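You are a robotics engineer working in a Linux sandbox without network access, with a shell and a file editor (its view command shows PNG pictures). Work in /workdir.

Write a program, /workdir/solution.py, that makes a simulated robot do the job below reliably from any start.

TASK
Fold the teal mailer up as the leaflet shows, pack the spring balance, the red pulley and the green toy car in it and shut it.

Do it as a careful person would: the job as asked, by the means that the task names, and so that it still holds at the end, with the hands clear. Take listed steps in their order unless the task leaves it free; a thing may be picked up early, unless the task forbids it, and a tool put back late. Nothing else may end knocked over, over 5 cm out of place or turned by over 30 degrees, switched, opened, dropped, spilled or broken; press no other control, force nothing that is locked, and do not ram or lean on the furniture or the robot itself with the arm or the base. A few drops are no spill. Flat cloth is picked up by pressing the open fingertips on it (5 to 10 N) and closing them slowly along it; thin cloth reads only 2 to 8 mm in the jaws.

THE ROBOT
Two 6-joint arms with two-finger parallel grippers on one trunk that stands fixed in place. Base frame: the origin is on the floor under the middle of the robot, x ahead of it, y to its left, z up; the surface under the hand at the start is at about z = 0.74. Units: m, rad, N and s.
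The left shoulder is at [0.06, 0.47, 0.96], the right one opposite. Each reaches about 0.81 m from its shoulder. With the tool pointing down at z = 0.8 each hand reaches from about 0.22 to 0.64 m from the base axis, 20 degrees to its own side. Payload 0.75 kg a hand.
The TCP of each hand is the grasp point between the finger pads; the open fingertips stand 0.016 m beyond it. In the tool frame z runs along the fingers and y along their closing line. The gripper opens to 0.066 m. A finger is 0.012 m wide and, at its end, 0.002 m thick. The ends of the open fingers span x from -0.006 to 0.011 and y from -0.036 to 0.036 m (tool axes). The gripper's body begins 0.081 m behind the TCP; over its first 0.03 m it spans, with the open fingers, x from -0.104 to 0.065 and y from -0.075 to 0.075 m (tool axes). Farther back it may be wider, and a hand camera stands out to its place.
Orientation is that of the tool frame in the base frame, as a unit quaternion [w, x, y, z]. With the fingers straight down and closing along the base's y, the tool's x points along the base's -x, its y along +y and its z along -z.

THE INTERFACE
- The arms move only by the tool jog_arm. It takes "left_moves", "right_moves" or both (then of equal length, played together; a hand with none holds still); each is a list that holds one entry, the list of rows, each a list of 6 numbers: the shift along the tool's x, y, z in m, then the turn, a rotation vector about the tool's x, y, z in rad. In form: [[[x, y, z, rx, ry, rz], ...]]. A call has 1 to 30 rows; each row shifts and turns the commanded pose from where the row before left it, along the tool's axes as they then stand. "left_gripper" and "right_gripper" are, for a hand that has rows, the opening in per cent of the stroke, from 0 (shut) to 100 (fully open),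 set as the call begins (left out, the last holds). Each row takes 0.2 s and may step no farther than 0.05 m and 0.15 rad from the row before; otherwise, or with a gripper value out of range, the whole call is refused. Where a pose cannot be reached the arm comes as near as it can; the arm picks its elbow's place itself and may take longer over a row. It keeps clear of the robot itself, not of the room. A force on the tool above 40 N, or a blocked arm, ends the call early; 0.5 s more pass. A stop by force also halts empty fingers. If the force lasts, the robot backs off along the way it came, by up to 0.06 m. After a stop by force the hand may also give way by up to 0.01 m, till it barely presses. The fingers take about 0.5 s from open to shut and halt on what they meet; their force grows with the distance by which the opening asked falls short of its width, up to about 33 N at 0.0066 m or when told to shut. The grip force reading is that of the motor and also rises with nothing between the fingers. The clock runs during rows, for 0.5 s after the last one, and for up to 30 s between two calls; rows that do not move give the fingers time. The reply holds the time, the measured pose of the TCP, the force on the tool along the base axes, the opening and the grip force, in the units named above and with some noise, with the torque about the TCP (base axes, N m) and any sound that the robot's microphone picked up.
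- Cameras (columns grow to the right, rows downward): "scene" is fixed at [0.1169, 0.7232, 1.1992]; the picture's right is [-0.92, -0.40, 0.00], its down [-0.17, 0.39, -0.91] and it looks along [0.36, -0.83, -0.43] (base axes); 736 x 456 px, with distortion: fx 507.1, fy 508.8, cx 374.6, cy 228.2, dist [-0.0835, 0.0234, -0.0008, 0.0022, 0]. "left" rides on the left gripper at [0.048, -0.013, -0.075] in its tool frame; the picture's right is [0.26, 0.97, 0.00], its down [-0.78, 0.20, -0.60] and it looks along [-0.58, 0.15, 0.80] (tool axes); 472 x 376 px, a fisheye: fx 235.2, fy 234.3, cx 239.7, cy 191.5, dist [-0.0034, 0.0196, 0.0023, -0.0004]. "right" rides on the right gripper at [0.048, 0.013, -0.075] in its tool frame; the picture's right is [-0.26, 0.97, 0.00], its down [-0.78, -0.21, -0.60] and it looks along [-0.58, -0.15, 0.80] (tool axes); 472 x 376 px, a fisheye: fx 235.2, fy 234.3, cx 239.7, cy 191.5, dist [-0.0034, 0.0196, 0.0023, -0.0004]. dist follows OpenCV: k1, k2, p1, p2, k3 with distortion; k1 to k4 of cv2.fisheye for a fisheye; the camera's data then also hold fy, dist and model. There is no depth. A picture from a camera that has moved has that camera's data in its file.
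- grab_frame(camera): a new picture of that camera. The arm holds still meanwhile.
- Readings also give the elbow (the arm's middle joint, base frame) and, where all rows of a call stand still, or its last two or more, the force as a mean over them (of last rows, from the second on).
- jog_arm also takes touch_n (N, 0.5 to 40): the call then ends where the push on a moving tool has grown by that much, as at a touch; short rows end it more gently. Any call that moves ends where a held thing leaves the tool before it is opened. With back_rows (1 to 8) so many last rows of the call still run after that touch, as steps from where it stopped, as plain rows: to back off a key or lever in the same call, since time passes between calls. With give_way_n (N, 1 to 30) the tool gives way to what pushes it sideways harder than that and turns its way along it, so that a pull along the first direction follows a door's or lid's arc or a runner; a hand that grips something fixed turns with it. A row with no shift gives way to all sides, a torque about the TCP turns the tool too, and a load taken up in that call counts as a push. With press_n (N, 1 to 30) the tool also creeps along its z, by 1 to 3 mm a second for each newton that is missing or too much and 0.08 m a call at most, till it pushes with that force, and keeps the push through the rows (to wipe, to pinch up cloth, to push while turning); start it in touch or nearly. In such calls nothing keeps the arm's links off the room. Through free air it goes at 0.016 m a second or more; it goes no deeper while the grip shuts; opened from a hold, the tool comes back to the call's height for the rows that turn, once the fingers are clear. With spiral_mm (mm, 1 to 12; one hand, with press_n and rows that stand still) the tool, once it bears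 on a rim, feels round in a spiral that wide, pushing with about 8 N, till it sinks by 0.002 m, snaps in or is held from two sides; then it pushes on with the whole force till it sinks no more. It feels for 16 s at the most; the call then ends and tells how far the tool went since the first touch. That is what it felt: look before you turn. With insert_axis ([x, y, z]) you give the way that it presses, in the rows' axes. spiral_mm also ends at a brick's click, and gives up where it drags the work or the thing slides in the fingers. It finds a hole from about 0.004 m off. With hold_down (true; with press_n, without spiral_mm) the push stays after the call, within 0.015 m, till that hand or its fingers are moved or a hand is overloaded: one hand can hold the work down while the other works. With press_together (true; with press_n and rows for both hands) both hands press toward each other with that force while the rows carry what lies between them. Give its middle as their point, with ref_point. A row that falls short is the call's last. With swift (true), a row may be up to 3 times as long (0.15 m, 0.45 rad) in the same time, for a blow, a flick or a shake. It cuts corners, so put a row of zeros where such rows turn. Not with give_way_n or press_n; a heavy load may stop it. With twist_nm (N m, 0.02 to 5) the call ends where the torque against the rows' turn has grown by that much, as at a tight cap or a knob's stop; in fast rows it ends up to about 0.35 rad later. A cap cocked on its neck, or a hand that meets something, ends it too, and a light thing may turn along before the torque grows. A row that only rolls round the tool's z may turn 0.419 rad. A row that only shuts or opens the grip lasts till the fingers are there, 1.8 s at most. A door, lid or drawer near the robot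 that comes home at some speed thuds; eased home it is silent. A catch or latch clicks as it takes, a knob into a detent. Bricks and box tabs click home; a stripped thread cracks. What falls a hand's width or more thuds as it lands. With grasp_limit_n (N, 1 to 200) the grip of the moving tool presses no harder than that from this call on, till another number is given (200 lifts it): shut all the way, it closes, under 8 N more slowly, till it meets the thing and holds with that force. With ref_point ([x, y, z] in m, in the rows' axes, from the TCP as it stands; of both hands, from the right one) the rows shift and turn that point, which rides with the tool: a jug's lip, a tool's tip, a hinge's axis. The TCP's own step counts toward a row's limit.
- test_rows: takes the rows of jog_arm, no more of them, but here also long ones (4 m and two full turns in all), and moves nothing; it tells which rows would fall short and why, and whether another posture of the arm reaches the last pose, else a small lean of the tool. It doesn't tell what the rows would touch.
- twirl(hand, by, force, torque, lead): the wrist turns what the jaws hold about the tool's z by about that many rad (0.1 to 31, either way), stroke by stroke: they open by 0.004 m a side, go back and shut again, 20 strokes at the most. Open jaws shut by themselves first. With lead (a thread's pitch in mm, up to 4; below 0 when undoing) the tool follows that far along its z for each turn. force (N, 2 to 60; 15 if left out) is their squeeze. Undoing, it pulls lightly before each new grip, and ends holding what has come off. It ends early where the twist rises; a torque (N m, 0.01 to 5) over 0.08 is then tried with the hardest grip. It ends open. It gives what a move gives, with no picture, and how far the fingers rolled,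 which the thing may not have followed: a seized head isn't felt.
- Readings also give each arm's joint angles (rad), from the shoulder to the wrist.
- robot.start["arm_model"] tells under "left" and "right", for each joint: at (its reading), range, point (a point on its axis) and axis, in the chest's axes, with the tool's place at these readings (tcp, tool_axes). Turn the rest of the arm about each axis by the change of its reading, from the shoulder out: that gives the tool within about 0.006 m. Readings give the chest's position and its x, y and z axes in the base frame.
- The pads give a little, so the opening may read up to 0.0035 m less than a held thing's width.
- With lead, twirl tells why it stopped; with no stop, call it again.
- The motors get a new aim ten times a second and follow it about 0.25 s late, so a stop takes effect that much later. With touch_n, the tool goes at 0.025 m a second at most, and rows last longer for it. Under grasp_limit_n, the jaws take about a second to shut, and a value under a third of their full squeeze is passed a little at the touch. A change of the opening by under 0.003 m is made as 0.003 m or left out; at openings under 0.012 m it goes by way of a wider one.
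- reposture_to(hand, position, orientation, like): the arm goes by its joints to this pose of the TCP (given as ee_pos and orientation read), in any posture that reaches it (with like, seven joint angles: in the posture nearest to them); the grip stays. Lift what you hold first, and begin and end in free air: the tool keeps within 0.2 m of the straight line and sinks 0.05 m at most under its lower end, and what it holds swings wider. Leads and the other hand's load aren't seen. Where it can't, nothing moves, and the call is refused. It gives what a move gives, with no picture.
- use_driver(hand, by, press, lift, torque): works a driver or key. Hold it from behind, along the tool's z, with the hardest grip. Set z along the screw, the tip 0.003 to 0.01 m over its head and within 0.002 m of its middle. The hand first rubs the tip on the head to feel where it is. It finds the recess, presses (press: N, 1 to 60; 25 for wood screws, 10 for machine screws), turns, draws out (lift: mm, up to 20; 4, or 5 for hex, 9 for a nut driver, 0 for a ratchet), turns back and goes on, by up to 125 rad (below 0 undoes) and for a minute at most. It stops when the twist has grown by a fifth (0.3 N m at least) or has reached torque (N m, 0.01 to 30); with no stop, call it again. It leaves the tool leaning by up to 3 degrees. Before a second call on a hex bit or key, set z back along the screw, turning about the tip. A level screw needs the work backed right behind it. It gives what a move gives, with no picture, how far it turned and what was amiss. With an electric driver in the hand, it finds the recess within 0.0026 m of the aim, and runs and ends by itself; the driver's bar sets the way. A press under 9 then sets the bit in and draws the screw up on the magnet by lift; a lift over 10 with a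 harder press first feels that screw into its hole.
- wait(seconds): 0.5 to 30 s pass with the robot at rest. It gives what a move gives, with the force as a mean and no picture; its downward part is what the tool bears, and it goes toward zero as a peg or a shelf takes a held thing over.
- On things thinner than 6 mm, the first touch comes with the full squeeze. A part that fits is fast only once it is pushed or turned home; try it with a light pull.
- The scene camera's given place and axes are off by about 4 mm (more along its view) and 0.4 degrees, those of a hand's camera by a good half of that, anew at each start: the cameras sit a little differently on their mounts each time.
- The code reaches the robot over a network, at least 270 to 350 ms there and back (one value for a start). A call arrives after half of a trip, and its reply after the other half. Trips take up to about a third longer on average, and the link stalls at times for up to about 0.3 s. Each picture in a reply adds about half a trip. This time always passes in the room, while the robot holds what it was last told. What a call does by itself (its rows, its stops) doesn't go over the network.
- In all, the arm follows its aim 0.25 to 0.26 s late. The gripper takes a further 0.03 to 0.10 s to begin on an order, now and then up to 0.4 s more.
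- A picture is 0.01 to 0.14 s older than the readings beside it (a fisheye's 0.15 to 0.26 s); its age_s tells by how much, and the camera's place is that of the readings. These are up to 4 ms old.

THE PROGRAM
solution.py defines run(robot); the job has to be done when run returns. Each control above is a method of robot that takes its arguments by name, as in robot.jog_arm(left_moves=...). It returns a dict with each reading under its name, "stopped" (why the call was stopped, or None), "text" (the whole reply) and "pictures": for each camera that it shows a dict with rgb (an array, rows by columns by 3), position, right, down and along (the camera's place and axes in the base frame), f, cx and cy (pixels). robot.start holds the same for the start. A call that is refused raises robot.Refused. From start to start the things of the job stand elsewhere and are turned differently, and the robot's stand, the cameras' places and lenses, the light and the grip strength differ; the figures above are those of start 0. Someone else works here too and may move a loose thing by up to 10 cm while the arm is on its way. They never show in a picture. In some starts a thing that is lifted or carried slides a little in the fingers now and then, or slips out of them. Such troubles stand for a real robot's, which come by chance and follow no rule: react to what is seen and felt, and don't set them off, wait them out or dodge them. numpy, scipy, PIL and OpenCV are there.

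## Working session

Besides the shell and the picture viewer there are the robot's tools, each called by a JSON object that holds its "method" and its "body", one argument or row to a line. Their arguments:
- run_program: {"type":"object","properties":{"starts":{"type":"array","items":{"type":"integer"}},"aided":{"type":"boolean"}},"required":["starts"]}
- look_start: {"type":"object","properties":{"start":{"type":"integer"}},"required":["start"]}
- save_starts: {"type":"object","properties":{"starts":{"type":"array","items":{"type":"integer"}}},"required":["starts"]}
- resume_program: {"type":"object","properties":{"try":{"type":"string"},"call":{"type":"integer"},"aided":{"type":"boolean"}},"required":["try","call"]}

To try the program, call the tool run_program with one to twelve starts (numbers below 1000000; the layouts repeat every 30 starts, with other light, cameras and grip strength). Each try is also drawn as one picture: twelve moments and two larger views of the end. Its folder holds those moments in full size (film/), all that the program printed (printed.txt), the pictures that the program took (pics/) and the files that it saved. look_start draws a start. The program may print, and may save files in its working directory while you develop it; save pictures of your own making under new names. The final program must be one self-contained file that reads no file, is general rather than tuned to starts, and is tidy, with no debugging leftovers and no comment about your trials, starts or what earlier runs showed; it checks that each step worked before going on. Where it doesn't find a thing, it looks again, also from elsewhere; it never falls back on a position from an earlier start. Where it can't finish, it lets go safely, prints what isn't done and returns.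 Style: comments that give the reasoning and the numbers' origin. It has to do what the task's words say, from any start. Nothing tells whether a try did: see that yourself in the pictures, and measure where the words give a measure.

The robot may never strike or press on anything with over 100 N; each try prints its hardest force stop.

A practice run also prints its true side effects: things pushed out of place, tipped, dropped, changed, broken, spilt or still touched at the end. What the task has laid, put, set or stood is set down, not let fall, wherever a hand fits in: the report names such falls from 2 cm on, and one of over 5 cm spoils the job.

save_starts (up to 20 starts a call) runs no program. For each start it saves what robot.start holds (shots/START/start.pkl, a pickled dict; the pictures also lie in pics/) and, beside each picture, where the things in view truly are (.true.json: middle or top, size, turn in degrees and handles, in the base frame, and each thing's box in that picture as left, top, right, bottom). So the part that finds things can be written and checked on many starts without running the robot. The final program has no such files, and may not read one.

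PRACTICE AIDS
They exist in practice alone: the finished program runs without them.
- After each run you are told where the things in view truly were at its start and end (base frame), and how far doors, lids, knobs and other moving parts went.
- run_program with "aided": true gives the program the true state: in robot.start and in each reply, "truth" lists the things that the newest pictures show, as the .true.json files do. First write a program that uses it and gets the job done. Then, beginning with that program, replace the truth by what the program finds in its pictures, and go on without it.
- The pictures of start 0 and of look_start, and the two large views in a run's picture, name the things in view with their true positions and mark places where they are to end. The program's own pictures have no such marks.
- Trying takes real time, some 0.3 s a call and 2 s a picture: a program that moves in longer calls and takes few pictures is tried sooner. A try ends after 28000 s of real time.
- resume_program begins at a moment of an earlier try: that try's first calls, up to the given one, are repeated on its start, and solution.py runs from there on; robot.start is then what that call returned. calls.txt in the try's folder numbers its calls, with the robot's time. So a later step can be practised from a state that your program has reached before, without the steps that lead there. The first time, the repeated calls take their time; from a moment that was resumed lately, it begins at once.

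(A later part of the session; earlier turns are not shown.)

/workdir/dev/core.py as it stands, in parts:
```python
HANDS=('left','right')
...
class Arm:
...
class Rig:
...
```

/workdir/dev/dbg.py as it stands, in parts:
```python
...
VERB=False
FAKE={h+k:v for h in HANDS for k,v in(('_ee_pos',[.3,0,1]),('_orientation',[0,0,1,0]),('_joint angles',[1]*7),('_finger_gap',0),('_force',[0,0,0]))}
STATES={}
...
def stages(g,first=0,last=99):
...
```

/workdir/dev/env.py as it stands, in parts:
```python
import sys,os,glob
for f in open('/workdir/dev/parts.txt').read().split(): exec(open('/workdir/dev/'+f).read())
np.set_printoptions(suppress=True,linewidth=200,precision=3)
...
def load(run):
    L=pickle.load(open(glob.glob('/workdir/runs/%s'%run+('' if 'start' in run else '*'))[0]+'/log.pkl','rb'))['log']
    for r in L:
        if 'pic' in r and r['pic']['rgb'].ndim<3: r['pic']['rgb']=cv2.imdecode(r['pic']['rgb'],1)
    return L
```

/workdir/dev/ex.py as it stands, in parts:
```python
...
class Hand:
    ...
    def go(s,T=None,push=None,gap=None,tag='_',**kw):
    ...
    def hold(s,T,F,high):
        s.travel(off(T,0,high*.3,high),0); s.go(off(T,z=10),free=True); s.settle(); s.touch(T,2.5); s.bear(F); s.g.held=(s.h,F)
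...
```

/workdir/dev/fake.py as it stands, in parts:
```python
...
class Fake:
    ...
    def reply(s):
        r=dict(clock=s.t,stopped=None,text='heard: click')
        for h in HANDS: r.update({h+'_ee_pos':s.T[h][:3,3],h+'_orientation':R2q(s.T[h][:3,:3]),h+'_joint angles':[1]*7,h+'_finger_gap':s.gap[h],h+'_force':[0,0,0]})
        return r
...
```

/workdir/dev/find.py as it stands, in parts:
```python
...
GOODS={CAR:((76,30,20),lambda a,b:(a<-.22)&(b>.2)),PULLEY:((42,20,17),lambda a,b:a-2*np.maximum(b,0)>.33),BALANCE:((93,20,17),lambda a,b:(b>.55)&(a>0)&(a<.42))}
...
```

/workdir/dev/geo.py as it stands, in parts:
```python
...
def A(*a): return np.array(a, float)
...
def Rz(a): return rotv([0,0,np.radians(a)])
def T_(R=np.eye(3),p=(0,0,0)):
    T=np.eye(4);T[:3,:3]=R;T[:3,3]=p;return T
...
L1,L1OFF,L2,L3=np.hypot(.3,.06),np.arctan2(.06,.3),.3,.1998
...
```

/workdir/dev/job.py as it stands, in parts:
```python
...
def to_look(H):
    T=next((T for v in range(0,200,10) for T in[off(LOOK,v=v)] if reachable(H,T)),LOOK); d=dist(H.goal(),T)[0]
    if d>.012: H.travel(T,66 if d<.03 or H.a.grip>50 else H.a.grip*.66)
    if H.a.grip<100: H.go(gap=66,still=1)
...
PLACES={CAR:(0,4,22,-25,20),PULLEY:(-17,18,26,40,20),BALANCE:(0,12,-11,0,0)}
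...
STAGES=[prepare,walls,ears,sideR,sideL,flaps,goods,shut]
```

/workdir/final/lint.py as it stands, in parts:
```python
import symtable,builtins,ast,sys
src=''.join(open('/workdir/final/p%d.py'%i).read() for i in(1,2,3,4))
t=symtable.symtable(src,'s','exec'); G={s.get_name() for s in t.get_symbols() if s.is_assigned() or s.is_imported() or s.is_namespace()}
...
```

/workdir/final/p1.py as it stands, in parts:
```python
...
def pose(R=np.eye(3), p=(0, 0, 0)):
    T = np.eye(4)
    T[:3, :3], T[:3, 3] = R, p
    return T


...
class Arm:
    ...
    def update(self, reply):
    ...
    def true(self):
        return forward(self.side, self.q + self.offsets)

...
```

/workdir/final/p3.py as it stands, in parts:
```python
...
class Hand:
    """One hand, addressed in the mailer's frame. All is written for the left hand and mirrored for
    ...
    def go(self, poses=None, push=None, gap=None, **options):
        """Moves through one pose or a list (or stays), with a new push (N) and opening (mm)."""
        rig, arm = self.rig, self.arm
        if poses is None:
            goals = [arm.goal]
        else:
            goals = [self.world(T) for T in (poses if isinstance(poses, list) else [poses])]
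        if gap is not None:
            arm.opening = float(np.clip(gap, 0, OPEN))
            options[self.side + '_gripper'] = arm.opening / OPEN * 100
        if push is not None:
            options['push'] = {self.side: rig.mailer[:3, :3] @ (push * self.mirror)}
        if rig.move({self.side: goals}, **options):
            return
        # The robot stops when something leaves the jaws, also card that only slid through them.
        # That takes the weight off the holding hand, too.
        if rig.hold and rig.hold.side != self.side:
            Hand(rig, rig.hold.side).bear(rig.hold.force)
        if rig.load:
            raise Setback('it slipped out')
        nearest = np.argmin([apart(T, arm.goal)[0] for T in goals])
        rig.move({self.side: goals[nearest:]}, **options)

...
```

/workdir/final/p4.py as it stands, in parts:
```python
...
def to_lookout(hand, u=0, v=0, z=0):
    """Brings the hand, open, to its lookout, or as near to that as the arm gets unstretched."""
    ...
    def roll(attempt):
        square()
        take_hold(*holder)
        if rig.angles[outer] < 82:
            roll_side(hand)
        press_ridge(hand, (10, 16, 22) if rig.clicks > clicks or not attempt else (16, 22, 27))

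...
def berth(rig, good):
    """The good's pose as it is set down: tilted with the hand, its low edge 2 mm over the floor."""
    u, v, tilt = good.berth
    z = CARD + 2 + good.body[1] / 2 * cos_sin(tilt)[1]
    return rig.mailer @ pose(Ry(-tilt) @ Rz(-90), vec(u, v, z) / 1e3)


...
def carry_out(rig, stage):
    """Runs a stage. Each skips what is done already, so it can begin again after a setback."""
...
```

```bash
cd /workdir; sed -i '/^DOWN = np.diag/d' final/p1.py; cat dev/job.py | cut -c1-260
```

```text
WORK=(.345,.07)
LOOK=Q(aim(90,68,(0,0,-1)),(15,140,230))
def look_at(h,p,d,el=80,az=190):
    """tool pose whose camera has p in the middle of its clear view from distance d"""
    R=aim(az,el,(0,0,-1))@Ry(15); return T_(R,A(*p)+Rz(az)@Ry(-el)@A(d,0,0)-R@A(.048,0,-.075))
def see_board(g,R):
    p=A(.44,-.26,TABLE+BOARD)
    for _ in range(3):
        R.travel(R.local(look_at('right',p,.32)),66); c=g.look('right','board'); found=find_board(c,g.cam_pose(c))
        if found is None: continue
        g.board,l,w=found; p=g.board[:3,3]
        if abs(l-220)<12 and abs(w-160)<12: break
    g.say('board',g.board[:2,3]*1e3,round(l),round(w))
def clear_y(g,zones):
    y=WORK[1]
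    for inset,u0,u1,v in zones:
        c=A((1,1,0),(1,-1,0),(-1,-1,0),(-1,1,0))*A(110-inset,80-inset,0)/1e3
        P=app(g.board,np.vstack([np.linspace(c[i-1],c[i],60) for i in range(4)])); u=(P[:,0]-WORK[0])*1e3; k=(u>u0)&(u<u1)
        if k.any(): y=max(y,P[k,1].max()+v/1e3)
    return y
FLAT_ZONES=((0,-65,20,253),(0,-65,100,233),(0,-120,220,150),(25,-65,30,275),(25,-95,150,262))
RAISED_ZONES=((0,-70,70,122),(25,-70,70,145))
def offset(g,W):
    d=inv(W)@g.M; return np.linalg.norm(d[:2,3]),abs(np.degrees(yaw_of(d)))
def haul(g,hands,F):
    """add sideways push until the pressed fingertips have got where they were sent"""
    for _ in range(4):
        lag={h:(app(g.arm[h].goal,g.arm[h].at)-app(g.arm[h].true(),g.arm[h].at))*(1e3,1e3,0) for h in hands}
        if max(map(np.linalg.norm,lag.values()))<3: break
        g.move(**{h:g.arm[h].goal for h in hands},push={h:g.arm[h].push+np.clip(.3*lag[h],-2,2) for h in hands},rows=2,still=1,tag='haul')
def drag(H,W,F=5):
    g=H.g; d=W[:3,3]-g.M[:3,3]; H.go(push=(0,0,-F),rows=2)
    H.go(H.local(T_(p=d)@H.a.goal),push=(g.M[:3,:3].T@unit(d))*[1,H.s,1]*.33*F+(0,0,-F),step=.008,still=1,tag='drag'); haul(g,[H.h],F); g.M=T_(p=d)@g.M; release(g)
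SPOTS=((0,180),(0,125),(35,60),(85,108),(165,60))
def turn_blank(g,W,spots=SPOTS,F=5):
    at=A(.009,0,TIP); spot={}; R={h:own(h,T_(aim(90,65)))[:3,:3] for h in HANDS}
    for h in HANDS:
        g.arm[h].at=at; ps=[A(u,-SIGN[h]*v,3)/1e3 for u,v in spots]
        spot[h]=next((p for p in ps if min(app(M,p)[0] for M in(g.M,W))>.275),ps[-1])
    pose=lambda M,z=0:{h:Q(R[h],app(M,spot[h])*1e3+(0,0,z),at) for h in HANDS}
    for h,T in pose(g.M,70).items(): H=Hand(g,h); H.travel(H.local(T),0)
    g.move(**pose(g.M,10),free=True,tag='_'); g.settle(*HANDS)
    for h,T in pose(g.M).items(): H=Hand(g,h); H.touch(H.local(T),2.5); R[h]=H.a.goal[:3,:3]; spot[h]=app(inv(g.M)@H.a.goal,at); H.bear(F)
    way=[pose(between(g.M,W,t)) for t in steps(0,1,.2)]; d={h:app(W,spot[h])-app(g.M,spot[h]) for h in HANDS}
    g.move(**{h:[w[h] for w in way] for h in HANDS},push={h:d[h]/(np.linalg.norm(d[h])+.004)*.33*F+(0,0,-F) for h in HANDS},step=.008,still=2,tag='drag'); haul(g,HANDS,F); g.M=W
    g.move(**pose(W),push={h:(0,0,-F) for h in HANDS},tag='_'); g.move(**pose(W,8),push={h:(0,0,0) for h in HANDS},rows=3,tag='_'); g.move(**pose(W,60),free=True,tag='_')
def reachable(H,T,elbow=.45): q=ik(H.h,H.world(T)); return q is not None and q[2]>elbow
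def to_look(H):
    T=next((T for v in range(0,200,10) for T in[off(LOOK,v=v)] if reachable(H,T)),LOOK); d=dist(H.goal(),T)[0]
    if d>.012: H.travel(T,66 if d<.03 or H.a.grip>50 else H.a.grip*.66)
    if H.a.grip<100: H.go(gap=66,still=1)
def flat_views(g,hands):
    for H in hands: to_look(H)
    for cam in [H.h for H in hands]+['scene']: add_view(g,g.look(cam,'cal'))
def prepare(g,L,R):
    for cam in('left','scene','right'): add_view(g,g.picture(g.r.start,cam))
    for h,a in g.arm.items(): g.anchor(h,fk(h,ik(h,park(g,h))-a.dq)); a.goal=a.true()
    for h in HANDS: survey(g,h,FAR,g.M); g.move(**{h:park(g,h)},free=True,step=.045,turn=.14,tag='_')
    see_board(g,R); y=min(clear_y(g,FLAT_ZONES),.21); g.work=T_(Rz(np.interp(y,(.16,.21),(0,-3))),(WORK[0],y,TABLE)); g.say('work',g.work[:2,3]*1e3,'misfit',g.misfit)
    g.move(right=park(g,'right'),free=True,step=.045,turn=.14,tag='_')
    for h in HANDS: survey(g,h,NEAR,g.work); g.move(**{h:park(g,h)},free=True,step=.045,turn=.14,tag='_')
    for _ in range(4):
        d,a=offset(g,g.work); g.say('off',round(d*1e3),round(a,1))
        if d<.008 and a<3.5: break
        try: turn_blank(g,g.work)
        except Setback as e: g.say('setback',e); recover(g)
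        g.epochs.append(g.M); flat_views(g,[L,R])
    if len(g.epochs)==1: flat_views(g,(L,R))
    g.say('misfit',g.misfit,'dq',np.r_[L.a.dq,R.a.dq]*1e3)
def release(g):
    if g.held: H=Hand(g,g.held[0]); (let_wall if g.hold=='hold_wall' else Hand.unhold)(H)
def recover(g):
    """after a stop: open, draw back along the fingers, and let go of the box"""
    for h in HANDS:
        H=Hand(g,h); H.a.push=np.zeros(3); H.a.goal=H.a.true()
        if(g.held and g.held[0]==h) or H.pos()[2]>200: continue
        try: H.go(off(H.goal(),z=2),gap=min(H.a.gap*1e3+25,66) if H.a.grip<50 and H.a.gap>.001 and not g.carrying else None,still=2,grasp_limit_n=200); H.go(off(back_off(H.goal(),45),z=10),step=.012,tag='retreat')
        except Setback as e: g.say('setback in retreat',e)
    release(g)
def observe(g,tag='',other=None,**expect):
    hands=[Hand(g,h) for h in HANDS if not(g.held and g.held[0]==h)]
    for H in hands: to_look(H)
    views=[View(c,g.cam_pose(c)) for c in(g.look(cam,'_') for cam in[H.h for H in hands]+['scene'])]
    M,ang,good,n=fit_box(views,g.M,g.ang,expect,other); log_obs(g,views,tag,expect,M,ang,good,n)
    g.M,g.ang=M,dict(ang,**g.fixed)
def take_hold(g,H,hold):
    if g.held and(g.held[0],g.hold)==(H.h,hold.__name__): return
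    if g.held: release(g); observe(g,'released')
    g.hold=hold.__name__; hold(H); observe(g,'held')
def straighten(H,W):
    g=H.g; H.go(push=(0,0,0),rows=2); T=inv(g.M)@H.a.goal
    H.go([H.local(between(g.M,W,t)@T) for t in steps(0,1,.2)],step=.008,turn=.05,still=2,tag='straighten'); g.M=W; release(g)
def recentre(g):
    for _ in range(3):
        d,a=offset(g,g.work); H=Hand(g,'left'); flat=max(g.ang['outerL'],g.ang['outerR'])<8
        if d<.025 and(a<8 or not(flat or g.locked)): return
        if g.locked:
            H=Hand(g,max(g.locked,key=lambda h:ik(h,Hand(g,h).world(hold_pose())) is not None)); take_hold(g,H,hold_wall); straighten(H,g.work)
        elif flat: release(g); turn_blank(g,g.work,SPOTS[:1])
        else: take_hold(g,H,hold_base); drag(H,g.work)
        observe(g,'recentred')
def work(g,what,done,action,holder,last=False,tries=3,**expect):
    for attempt in range(tries):
        if done(g.ang): return
        try:
            recentre(g); take_hold(g,*holder); action(attempt)
            if last: release(g)
        except Setback as e: g.say('setback',what,e); recover(g)
        observe(g,what,**expect)
    if not done(g.ang): raise Stuck(what)
def height(ang,panel,u,v): return app(frames(ang)[panel],A(u,v,0)/1e3)[2]*1e3
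def walls(g,L,R):
    holder=(R,hold_flap)
    for w,wall,ear in((1,'back','bearL'),(-1,'front','fearL')):
        def act(attempt):
            if attempt and g.ang[wall]<12: g.ang[ear]=0
            work(g,'lift '+ear,lambda a:a[wall]>=12 or a[ear]>8,lambda i:lift_ear(L,w,8+i),holder,tries=5,**{ear:16}); take_hold(g,*holder); raise_wall(L,w)
        work(g,wall,lambda a:a[wall]>72,act,holder,last=w<0,**{wall:84,ear:-6})
def ears(g,L,R):
    for H,O,order in((L,R,(-1,1)),(R,L,(1,-1))):
        for w in order:
            ear=('bear' if w>0 else 'fear')+H.n
            work(g,ear,lambda a:a[ear]>76,lambda i:fold_ear(H,w,150,84,20),(O,hold_base),last=H is L and w>0,**{ear:87,'back' if w>0 else 'front':77})
def upright(g,H,O): work(g,'upright',lambda a:min(a['front'],a['back'])>81,lambda i:right_walls(H),(O,hold_base),front=83,back=83)
def side(g,H,O):
    if H.h in g.locked: return
    o,t,n=(p+H.n for p in('outer','top','inner')); holder=(O,hold_base)
    def lift_and_raise(attempt):
        if attempt and g.ang[o]<8: g.ang.update({o:0,t:0,n:0})
        work(g,'lift '+n,lambda a:height(a,n,0,212*H.s)>8,lambda i:lift_flap(H,8+i),holder,tries=5,**{n:13}); take_hold(g,*holder); raise_side2(H)
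    upright(g,H,O); work(g,'raise '+o,lambda a:a[o]>28 and a[t]+a[n]>38,lift_and_raise,holder,**{o:42,t:44,n:13})
    g.work=T_(p=(WORK[0],clear_y(g,RAISED_ZONES),TABLE)); snapshot(g,'raised'+H.n); clicks=g.clicks
    def roll(attempt):
        upright(g,H,O); take_hold(g,*holder)
        if g.ang[o]<82: roll_side2(H)
        press_ridge(H,(10,16,22) if g.clicks>clicks or not attempt else(16,22,27))
    work(g,'roll '+o,lambda a:a[o]>82 and g.clicks>clicks,roll,holder,last=True,tries=4,other={o:52,t:48,n:60},**{o:90,t:90,n:90,'fear'+H.n:90,'bear'+H.n:90,'front':88,'back':88})
    g.fixed.update({p+H.n:90 for p in('outer','top','inner','fear','bear')}); g.ang.update(g.fixed); g.locked.add(H.h)
def sideR(g,L,R): side(g,R,L)
def sideL(g,L,R): side(g,L,R)
def flaps(g,L,R):
    work(g,'tuck',lambda a:a['tuck']>42,lambda i:fold_tuck(L,110),(R,hold_wall),tuck=54)
    for H,O in((L,R),(R,L)):
        wing='wing'+H.n
        work(g,wing,lambda a:a[wing]>32,lambda i:fold_wing(H),(O,hold_wall),**{wing:44})
        work(g,'crease '+wing,lambda a:a[wing]>83,lambda i:crease_wing(H),(O,hold_wall),last=True,**{wing:92})
    snapshot(g,'wings')
    work(g,'lean',lambda a:a['lid']<-18,lambda i:lean_lid(L),(R,hold_ridge),last=True,lid=-28,tuck=42)
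PLACES={CAR:(0,4,22,-25,20),PULLEY:(-17,18,26,40,20),BALANCE:(0,12,-11,0,0)}
def in_box(g,P): return (abs(app(inv(g.M),P[:3,3])[:2])<(.054,.088)).all()
def stowed(g,name,P):
    length=dict(zip(GOODS,(76,58,119)))[name]; c=app(inv(g.M)@P,A((1,1,0),(1,-1,0),(-1,-1,0),(-1,1,0))*(length/2e3,GOODS[name][0][1]/2e3,0))*1e3
    return in_box(g,P) and c[:,0].min()>-44 and abs(c[:,1]).max()<77
def locate(g,c,name):
    C=g.cam_pose(c); P=find_good(c,C,name,DESK@T_(p=(0,.1,0)),.4)
    if P is None or(abs(app(inv(g.board),P[:3,3])[:2])<(.11,.08)).all(): return P
    return find_good(c,C,name,T_(p=(*P[:2,3],TABLE+TH/1e3*in_box(g,P))),.1)
def look_down(H,p,nearest):
    g=H.g; T=next((T for el in(80,68,55) for d in np.arange(nearest,.36,.04) for T in[look_at(H.h,p,d,el,200)] if off_card(g,H.h,T,.066)>.03),None)
    if T is not None: H.travel(H.local(T),66)
    return g.look(H.h,'goods')
def seek(H,name,first):
    g=H.g; box,board=g.M[:3,3],g.board[:3,3]
    for p in(first,board,(box+board)/2,box,board+(-.12,0,0),board+(0,-.15,0),board+(.12,0,0),box+(-.08,.15,0)):
        P=locate(g,look_down(H,p,.28),name)
        if P is not None: P=locate(g,look_down(H,P[:3,3],.2),name)
        if P is not None: log_good(g,name,P); return P
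    raise Stuck('did not find the '+name)
def berth(g,name):
    _,_,u,v,tilt=PLACES[name]; return g.M@T_(Ry(-tilt)@Rz(-90),A(u,v,5+GOODS[name][0][1]/2*cs(tilt)[1])/1e3)
def choose_grasp(H,name,P,gap):
    along,lean=PLACES[name][:2]; g=H.g; options=[]
    for turn,flip,roll in itertools.product((180,) if name==PULLEY else(0,180),(0,180),(0,20,-20)):
        G=Q(Ry(lean)@np.diag([1.,-1,-1])@Rz(flip),(-along,0,6)); A_=T_(Rz(turn)@Rx(roll))@G; qs=[ik(H.h,T) for T in(P@A_,berth(g,name)@G)]
        room=min(off_card(g,H.h,back_off(P@A_,d),gap/1e3) for d in(0,30,60))
        if room>.002 and qs[1] is not None: options.append((min(room,.008)*1e3-abs(roll)/8-max(abs(q[5]) for q in qs),A_,G))
    if not options: raise Setback('no grasp')
    return max(options,key=lambda o:o[0])[1:]
def gate(T): return [off(T,-12,200-app(T,MID)[1]*1e3),off(T,-12),T]
def over(T,d):
    z=T[:3,2]*(1,0,1); return off(T,*-d*unit(z))
def pick(H,name,P,sure):
    g=H.g; width=GOODS[name][0][1]; inside=in_box(g,P); gap=width+(10 if inside else 20); grasp,G=choose_grasp(H,name,P,gap); T=H.local(P@grasp); H.point(MID)
    way=gate(over(T,80)) if inside else[off(T,z=70)]; H.travel(way[0],gap); H.go(way+[over(T,25) if inside else off(T,z=25)],free=True); H.settle()
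    c=g.look(H.h,'hover'); seen=find_good(c,g.cam_pose(c),name,P,.09); d=(1,1,1) if seen is None else(*(inv(P)@seen)[:2,3],np.arcsin((inv(P)@seen)[1,0]*np.sign((inv(P)@seen)[0,0])))
    g.say('hover',A(*d)*(1e3,1e3,57))
    if abs(d[0])<.012 and abs(d[1])<.007 and abs(d[2])<.17: T=H.local(shifted(P,(0,d[1],d[2]/2))@grasp)
    elif not sure: H.go(way[::-1],free=True); raise Setback('it lies elsewhere now')
    H.go(T,step=.008,free=True,tag='at'); H.go(gap=0,still=4,tag='grip')
    if H.a.gap<.010: H.go(gap=gap,still=2); H.go(way[::-1]); raise Setback('missed')
    g.carrying=dict(name=name,G=G,back=H.a.goal,gap=H.a.gap); H.go(over(T,25) if inside else off(T,z=25),step=.01); H.go(way[::-1],tag='lifted')
def holding(H):
    if H.g.carrying and H.a.gap<.008: H.g.carrying=None
    return bool(H.g.carrying)
def set_down(H,T,above,gap):
    H.go(above(T,14),step=.012,free=True); limit=max(H.force()[2]+6,9)
    for d in(9,6,3,0):
        H.go(above(T,d))
        if H.force()[2]>limit: break
    H.g.note('down',[H.h]); H.g.carrying=None; H.go(gap=gap,still=3,tag='open'); H.go(above(T,80),step=.012)
def place(H,name):
    g=H.g; G=g.carrying['G']; T=H.local(berth(g,name)@G); way=gate(over(T,80))
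    H.travel(way[0],loaded=True); H.go(way[1:],free=True,tag='over'); H.go(over(T,30),step=.012,free=True); H.settle()
    c=g.look(H.h,'over'); S=H.a.true()@inv(G); seen=find_good(c,g.cam_pose(c),name,S,.09)
    if not holding(H): raise Setback('dropped')
    slid=0 if seen is None else(inv(S)@seen)[0,3]; g.say('slid',round(slid*1e3,1))
    if .007<abs(slid)<.03: T=H.local(berth(g,name)@T_(p=(-slid,0,0))@G)
    set_down(H,T,over,H.a.gap*1e3+10); H.go(way[::-1],free=True)
def pack(H,name,hint):
    g=H.g; P=None
    for attempt in range(8):
        try:
            if not holding(H):
                before,P=P,seek(H,name,hint); hint=P[:3,3]
                if stowed(g,name,P): return
                pick(H,name,P,before is not None and dist(before,P)[0]<.005)
            place(H,name); hint=berth(g,name)[:3,3]
        except Setback as e:
            g.say('setback',name,e)
            if g.carrying and not holding(H): hint=A(*H.a.true()[:2,3],TABLE)
            recover(g)
    raise Stuck('pack the '+name)
def goods(g,L,R):
    recentre(g); L.travel(off(LOOK,0,120,0))
    for name in GOODS: pack(R,name,g.board[:3,3])
    for _ in range(3):
        c=look_down(R,g.M[:3,3],.24); astray=[n for n in GOODS for P in[locate(g,c,n)] if P is None or not stowed(g,n,P)]
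        if not astray: break
        for name in astray: pack(R,name,g.M[:3,3])
    observe(g,'packed')
def shut(g,L,R):
    work(g,'swing',lambda a:a['lid']>0,lambda i:swing_lid(L),(R,hold_ridge),lid=13,tuck=50)
    work(g,'shut',lambda a:a['lid']>85,lambda i:tuck_in(L),(R,hold_ridge),tries=1,lid=90,tuck=90)
STAGES=[prepare,walls,ears,sideR,sideL,flaps,goods,shut]
```

```bash
cd /workdir; cat > final/cmp.py <<'E'
import sys,pickle,difflib,traceback,inspect,time
import numpy as np
from scipy.spatial.transform import Rotation as Rot
y=float(sys.argv[1])
def mkfake(log,GAP):
    class Fake:
        class Refused(Exception): pass
        def __init__(s):
            s.T={}; s.gap={}
            for h,yy in(('left',.3),('right',-.3)): T=np.diag([-1.,1,-1,1]); T[:3,3]=(.35,yy,1.); s.T[h]=T; s.gap[h]=.066
            s.start=s.reply()
        def reply(s):
            r=dict(clock=0,stopped=None,text='heard: click')
            for h in s.T: r.update({h+'_ee_pos':s.T[h][:3,3],h+'_orientation':np.roll(Rot.from_matrix(s.T[h][:3,:3]).as_quat(),1),h+'_joint angles':[1]*7,h+'_finger_gap':s.gap[h],h+'_force':[0,0,0]})
            return r
        def jog_arm(s,**kw):
            e=[]
            for h in s.T:
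                rows=kw.get(h+'_moves',[[]])[0]
                for row in rows:
                    D=np.eye(4); D[:3,:3]=Rot.from_rotvec(row[3:]).as_matrix(); D[:3,3]=row[:3]; s.T[h]=s.T[h]@D
                if h+'_gripper' in kw: s.gap[h]=max(kw[h+'_gripper']*.00066,GAP[0])
                if rows: e.append('%s n%d %s %s g%s p%s'%(h[0],len(rows),np.round(s.T[h][:3,3]*1e3+.013).astype(int),np.round(s.T[h][:3,1:3].ravel()*50+.013).astype(int),round(kw.get(h+'_gripper',-1)),np.round(s.arms[h].push+.013,1)))
            log.append((' '.join(e)+' '+str(kw.get('grasp_limit_n','')),[f.function for f in inspect.stack(0)[3:8] if f.function not in('go','move','send','shift')][:2])); return s.reply()
        def wait(s,seconds): log.append(('wait %d'%seconds,'')); return s.reply()
        def reposture_to(s,**k): return s.reply()
    return Fake()
# old
O={}; exec(''.join(open('/workdir/dev/'+f).read() for f in open('/workdir/dev/parts.txt').read().split()+['dbg.py']),O); O['LOG']=L1=[]; O['GAP']=[.002]; O['mkfake']=mkfake; O['y']=y
exec('''
def observe(g,tag='',other=None,**expect):
    for h in HANDS:
        if not(g.held and g.held[0]==h): to_look(Hand(g,h))
    g.ang.update(expect); LOG.append(('OBS',tag))
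Hand.touch=lambda s,T,above=0:(s.go(T),1)[1]
def plan(s,Ts,comp=True,push=None):
    if push is not None: s.push=A(*push)
    return list(Ts)
Arm.plan=plan; Arm.learn=lambda *a:None
Rig.look=lambda s,*a:LOG.append(('look',''))
Rig.cam_pose=lambda s,c:None
g=Rig(mkfake(LOG,GAP)); g.r.arms=g.arm
for a in g.arm.values(): a.cmd=a.true(); a.exact=True
g.M=T_(Rz(0),(.345,y,.74)); g.board=T_(Rz(37),(.4,min(y-.36,-.2),.762))
g.work=g.M; g.D=np.eye(4); WHERE={n:g.board@T_(Rz(90),(x,0,0)) for n,x in zip(GOODS,(.07,-.07,0))}
def find_good(c,C,name,S,reach): return S if reach==.09 else WHERE[name]
def log_good(*a): pass
def place(H,name,f=place): f(H,name); WHERE[name]=g.M@T_(Rz(-90),A(*PLACES[name][2:4],3)/1e3)
def goods(*a,f=goods): GAP[0]=.02; f(*a); GAP[0]=.002
def hold_wall(H,f=hold_wall): GAP[0]=.009; f(H); GAP[0]=.002
STAGES[6]=goods
stages(g,1,99)
''',O)
N={}; exec(''.join(open('/workdir/final/p%d.py'%i).read() for i in(1,2,3,4)),N); N['LOG']=L2=[]; N['GAP']=[.002]; N['mkfake']=mkfake; N['y']=y
exec('''
def observe(rig,*outcomes):
    for h in SIDES:
        if not(rig.hold and rig.hold.side==h): to_lookout(Hand(rig,h))
    rig.angles.update(outcomes[0] if outcomes else {}); LOG.append(('OBS',''))
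Hand.touch=lambda s,T,above=0:(s.go(T),1)[1]
def plan(s,Ts,push=None):
    if push is not None: s.push=vec(*push)
    return list(Ts)
Arm.plan=plan; Arm.learn=lambda *a:None
Rig.look=lambda s,*a:LOG.append(('look',''))
Rig.camera_pose=lambda s,c:None
g=Rig(mkfake(LOG,GAP)); g.robot.arms=g.arms
for a in g.arms.values(): a.command=a.true(); a.command_known=True
g.mailer=g.bench=pose(Rz(0),(.345,y,.74)); g.board=pose(Rz(37),(.4,min(y-.36,-.2),.762))
WHERE={n.name:g.board@pose(Rz(90),(x,0,0)) for n,x in zip(GOODS,(.07,-.07,0))}
def find_good(c,C,good,S,reach): return S if reach==.09 else WHERE[good.name]
def find_board(*a): return None
def stow(H,f=stow): good=g.load.good; f(H); WHERE[good.name]=g.mailer@pose(Rz(-90),vec(*good.berth[:2],3)/1e3)
def goods(*a,f=pack_goods): GAP[0]=.02; f(*a); GAP[0]=.002
def hold_wall(H,f=hold_wall): GAP[0]=.009; r=f(H); GAP[0]=.002; return r
STAGES[7]=('',goods)
for _,st in STAGES[2:]: carry_out(g,st)
''',N)
print(len(L1),len(L2))
for op,a,b,c,d in difflib.SequenceMatcher(None,[x[0] for x in L1],[x[0] for x in L2],autojunk=False).get_opcodes():
    if op!='equal':
        print('--',op,a,b,c,d)
        for x in L1[a:b][:3]: print('  old',*x)
        for x in L2[c:d][:3]: print('  new',*x)
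E
time python3 final/cmp.py 0.10 > /tmp/cmp.txt 2>&1; wc /tmp/cmp.txt; head -c 9000 /tmp/cmp.txt
```

```text
  85 1341 6471 /tmp/cmp.txt
551 553
-- replace 179 180 179 180
  old l n5 [328  90 759] [-49   5  -9 -26   0 -42] g-1 p[ 0.  -1.6 -5. ]  ['drag', 'recentre']
  new l n5 [328  90 759] [-49   5  -9 -26   0 -42] g-1 p[ 0.  -1.7 -5. ]  ['drag', 'recentre']
-- replace 307 316 307 316
  old l n30 [373 193 960] [-28  -7  29 -39 -30 -31] g76 p[0. 0. 0.]  ['travel', 'fold_tuck']
  old l n14 [407 200 959] [-50  -1   0 -45   2 -21] g76 p[0. 0. 0.]  ['travel', 'fold_tuck']
  old l n2 [406 146 934] [-50  -1   0 -45   2 -21] g-1 p[0. 0. 0.]  ['fold_tuck', '<lambda>']
  new l n30 [368 193 960] [-27  -7  29 -39 -31 -31] g76 p[0. 0. 0.]  ['travel', 'pinch']
  new l n14 [399 200 959] [-50   0   0 -45   0 -21] g76 p[0. 0. 0.]  ['travel', 'pinch']
  new l n2 [399 146 934] [-50   0   0 -45   0 -21] g-1 p[0. 0. 0.]  ['arrive', 'pinch']
-- insert 323 323 323 324
  new l n1 [359 155 882] [  9  25  49  -5   0 -43] g-1 p[0. 0. 0.]  ['dwell', 'fold_wing']
-- replace 329 330 330 331
  old l n24 [406 242 866] [ 50   0   0 -47   0 -17] g76 p[0. 0. 0.]  ['travel', 'crease_wing']
  new l n20 [406 242 866] [ 50   0   0 -47   0 -17] g76 p[0. 0. 0.]  ['travel', 'crease_wing']
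-- insert 360 360 361 362
  new r n1 [359 -15 882] [ -9  25  49   5   0 -43] g-1 p[0. 0. 0.]  ['dwell', 'fold_wing']
-- replace 388 393 390 395
  old r n19 [343 -35 857] [  0   0  40  29  29 -40] g0 p[0. 0. 0.]  ['travel', 'hold']
  old r n2 [343 -23 827] [  0   0  40  29  29 -40] g-1 p[0. 0. 0.]  ['hold', 'hold_ridge']
  old r n1 [343 -23 817] [  0   0  40  29  29 -40] g-1 p[0. 0. 0.]  ['<lambda>', 'hold']
  new r n24 [343 -36 856] [  0   0  38  32  32 -38] g0 p[0. 0. 0.]  ['travel', 'press_on']
  new r n2 [343 -24 826] [  0   0  38  32  32 -38] g-1 p[0. 0. 0.]  ['arrive', 'press_on']
  new r n1 [343 -24 816] [  0   0  38  32  32 -38] g-1 p[0. 0. 0.]  ['<lambda>', 'press_on']
-- replace 394 396 396 398
  old l n30 [ 327   77 1018] [ 14  37  48 -11   0 -32] g0 p[0. 0. 0.]  ['travel', 'lean_lid']
  old l n6 [324  79 927] [ 15  37  48 -11   0 -32] g0 p[0. 0. 0.]  ['travel', 'lean_lid']
  new l n30 [301 103 970] [ 16  35  47  -7   6 -35] g0 p[0. 0. 0.]  ['travel', 'lean_lid']
  new l n8 [324  79 927] [ 15  37  48 -11   0 -32] g0 p[0. 0. 0.]  ['travel', 'lean_lid']
-- replace 402 406 404 408
  old r n2 [343 -23 817] [  0   0  40  29  29 -40] g-1 p[0. 0. 0.]  ['unhold', 'release']
  old r n2 [343 -23 824] [  0   0  40  29  29 -40] g-1 p[0. 0. 0.]  ['by', 'unhold']
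  old r n3 [343 -23 824] [  0   0  40  29  29 -40] g18 p[0. 0. 0.]  ['unhold', 'release']
  new r n2 [343 -24 816] [  0   0  38  32  32 -38] g-1 p[0. 0. 0.]  ['release', 'work']
  new r n2 [343 -24 823] [  0   0  38  32  32 -38] g-1 p[0. 0. 0.]  ['release', 'work']
  new r n3 [343 -24 823] [  0   0  38  32  32 -38] g18 p[0. 0. 0.]  ['release', 'work']
-- replace 408 409 410 411
  old r n13 [360 -74 986] [-50   0   0  19   0 -46] g18 p[0. 0. 0.]  ['travel', 'to_look']
  new r n15 [360 -74 986] [-50   0   0  19   0 -46] g18 p[0. 0. 0.]  ['travel', 'to_lookout']
-- replace 424 426 426 428
  old r n7 [332  46 846] [-47  17   0   4 -17 -47] g-1 p[0. 0. 0.]  ['place', 'place']
  old r n5 [349  46 799] [-47  17   0   4 -17 -47] g-1 p[0. 0. 0.]  ['place', 'place']
  new r n7 [332  44 846] [-47  17   0   4 -17 -47] g-1 p[0. 0. 0.]  ['stow', 'stow']
  new r n5 [349  44 799] [-47  17   0   4 -17 -47] g-1 p[0. 0. 0.]  ['arrive', 'stow']
-- replace 427 434 429 436
  old r n2 [355  46 784] [-47  17   0   4 -17 -47] g-1 p[0. 0. 0.]  ['set_down', 'place']
  old r n1 [356  46 779] [-47  17   0   4 -17 -47] g-1 p[0. 0. 0.]  ['set_down', 'place']
  old r n1 [357  46 777] [-47  17   0   4 -17 -47] g-1 p[0. 0. 0.]  ['set_down', 'place']
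  new r n2 [355  44 784] [-47  17   0   4 -17 -47] g-1 p[0. 0. 0.]  ['set_down', 'stow']
  new r n1 [356  44 779] [-47  17   0   4 -17 -47] g-1 p[0. 0. 0.]  ['set_down', 'stow']
  new r n1 [357  44 777] [-47  17   0   4 -17 -47] g-1 p[0. 0. 0.]  ['set_down', 'stow']
-- replace 435 437 437 439
  old r n30 [330  16 930] [-23   8  45   2  -2 -49] g100 p[0. 0. 0.]  ['travel', 'look_down']
  old r n4 [322  29 941] [-17   6  47   2   0 -50] g100 p[0. 0. 0.]  ['travel', 'look_down']
  new r n30 [328  17 932] [-21   7  45   2  -1 -49] g100 p[0. 0. 0.]  ['travel', 'look_at']
  new r n3 [322  27 941] [-17   6  47   2   0 -50] g100 p[0. 0. 0.]  ['travel', 'look_at']
-- replace 438 439 440 441
  old r n3 [336  34 897] [-17   6  47   2   0 -50] g100 p[0. 0. 0.]  ['travel', 'look_down']
  new r n1 [322  27 934] [-17   6  47   2   0 -50] g100 p[0. 0. 0.]  ['travel', 'look_at']
-- replace 440 441 442 443
  old r n24 [ 393 -262  959] [-17  -4  47  -1   0 -50] g100 p[0. 0. 0.]  ['travel', 'look_down']
  new r n23 [ 393 -262  959] [-17  -4  47  -1   0 -50] g100 p[0. 0. 0.]  ['travel', 'look_at']
-- replace 464 465 466 467
  old r n30 [313  49 907] [-29  16  41   8  -3 -47] g100 p[0. 0. 0.]  ['travel', 'look_down']
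  new r n30 [288  45 925] [-17  16  47   6   0 -47] g100 p[0. 0. 0.]  ['travel', 'look_at']
-- replace 503 508 505 510
  old r n19 [343 -35 857] [  0   0  40  29  29 -40] g0 p[0. 0. 0.]  ['travel', 'hold']
  old r n2 [343 -23 827] [  0   0  40  29  29 -40] g-1 p[0. 0. 0.]  ['hold', 'hold_ridge']
  old r n1 [343 -23 817] [  0   0  40  29  29 -40] g-1 p[0. 0. 0.]  ['<lambda>', 'hold']
  new r n15 [343 -36 856] [  0   0  38  32  32 -38] g0 p[0. 0. 0.]  ['travel', 'press_on']
  new r n2 [343 -24 826] [  0   0  38  32  32 -38] g-1 p[0. 0. 0.]  ['arrive', 'press_on']
  new r n1 [343 -24 816] [  0   0  38  32  32 -38] g-1 p[0. 0. 0.]  ['<lambda>', 'press_on']
-- replace 519 521 521 523
  old l n15 [360  76 984] [ 50   5   0 -10   5 -49] g54 p[0. 0. 0.]  ['travel', 'tuck_in']
  old l n2 [365  67 941] [ 50   5   0 -10   5 -49] g-1 p[0. 0. 0.]  ['tuck_in', '<lambda>']
  new l n15 [360  76 982] [ 50   5   0 -10   5 -49] g56 p[0. 0. 0.]  ['travel', 'tuck_in']
  new l n2 [364  67 940] [ 50   5   0 -10   5 -49] g-1 p[0. 0. 0.]  ['arrive', 'tuck_in']
-- replace 533 538 535 540
  old r n2 [343 -23 817] [  0   0  40  29  29 -40] g-1 p[0. 0. 0.]  ['unhold', 'release']
  old r n2 [343 -23 824] [  0   0  40  29  29 -40] g-1 p[0. 0. 0.]  ['by', 'unhold']
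  old r n3 [343 -23 824] [  0   0  40  29  29 -40] g18 p[0. 0. 0.]  ['unhold', 'release']
  new r n2 [343 -24 816] [  0   0  38  32  32 -38] g-1 p[0. 0. 0.]  ['release', 'shut']
  new r n2 [343 -24 823] [  0   0  38  32  32 -38] g-1 p[0. 0. 0.]  ['release', 'shut']
  new r n3 [343 -24 823] [  0   0  38  32  32 -38] g18 p[0. 0. 0.]  ['release', 'shut']
real	0m25.327s
user	0m25.108s
sys	0m0.146s
```

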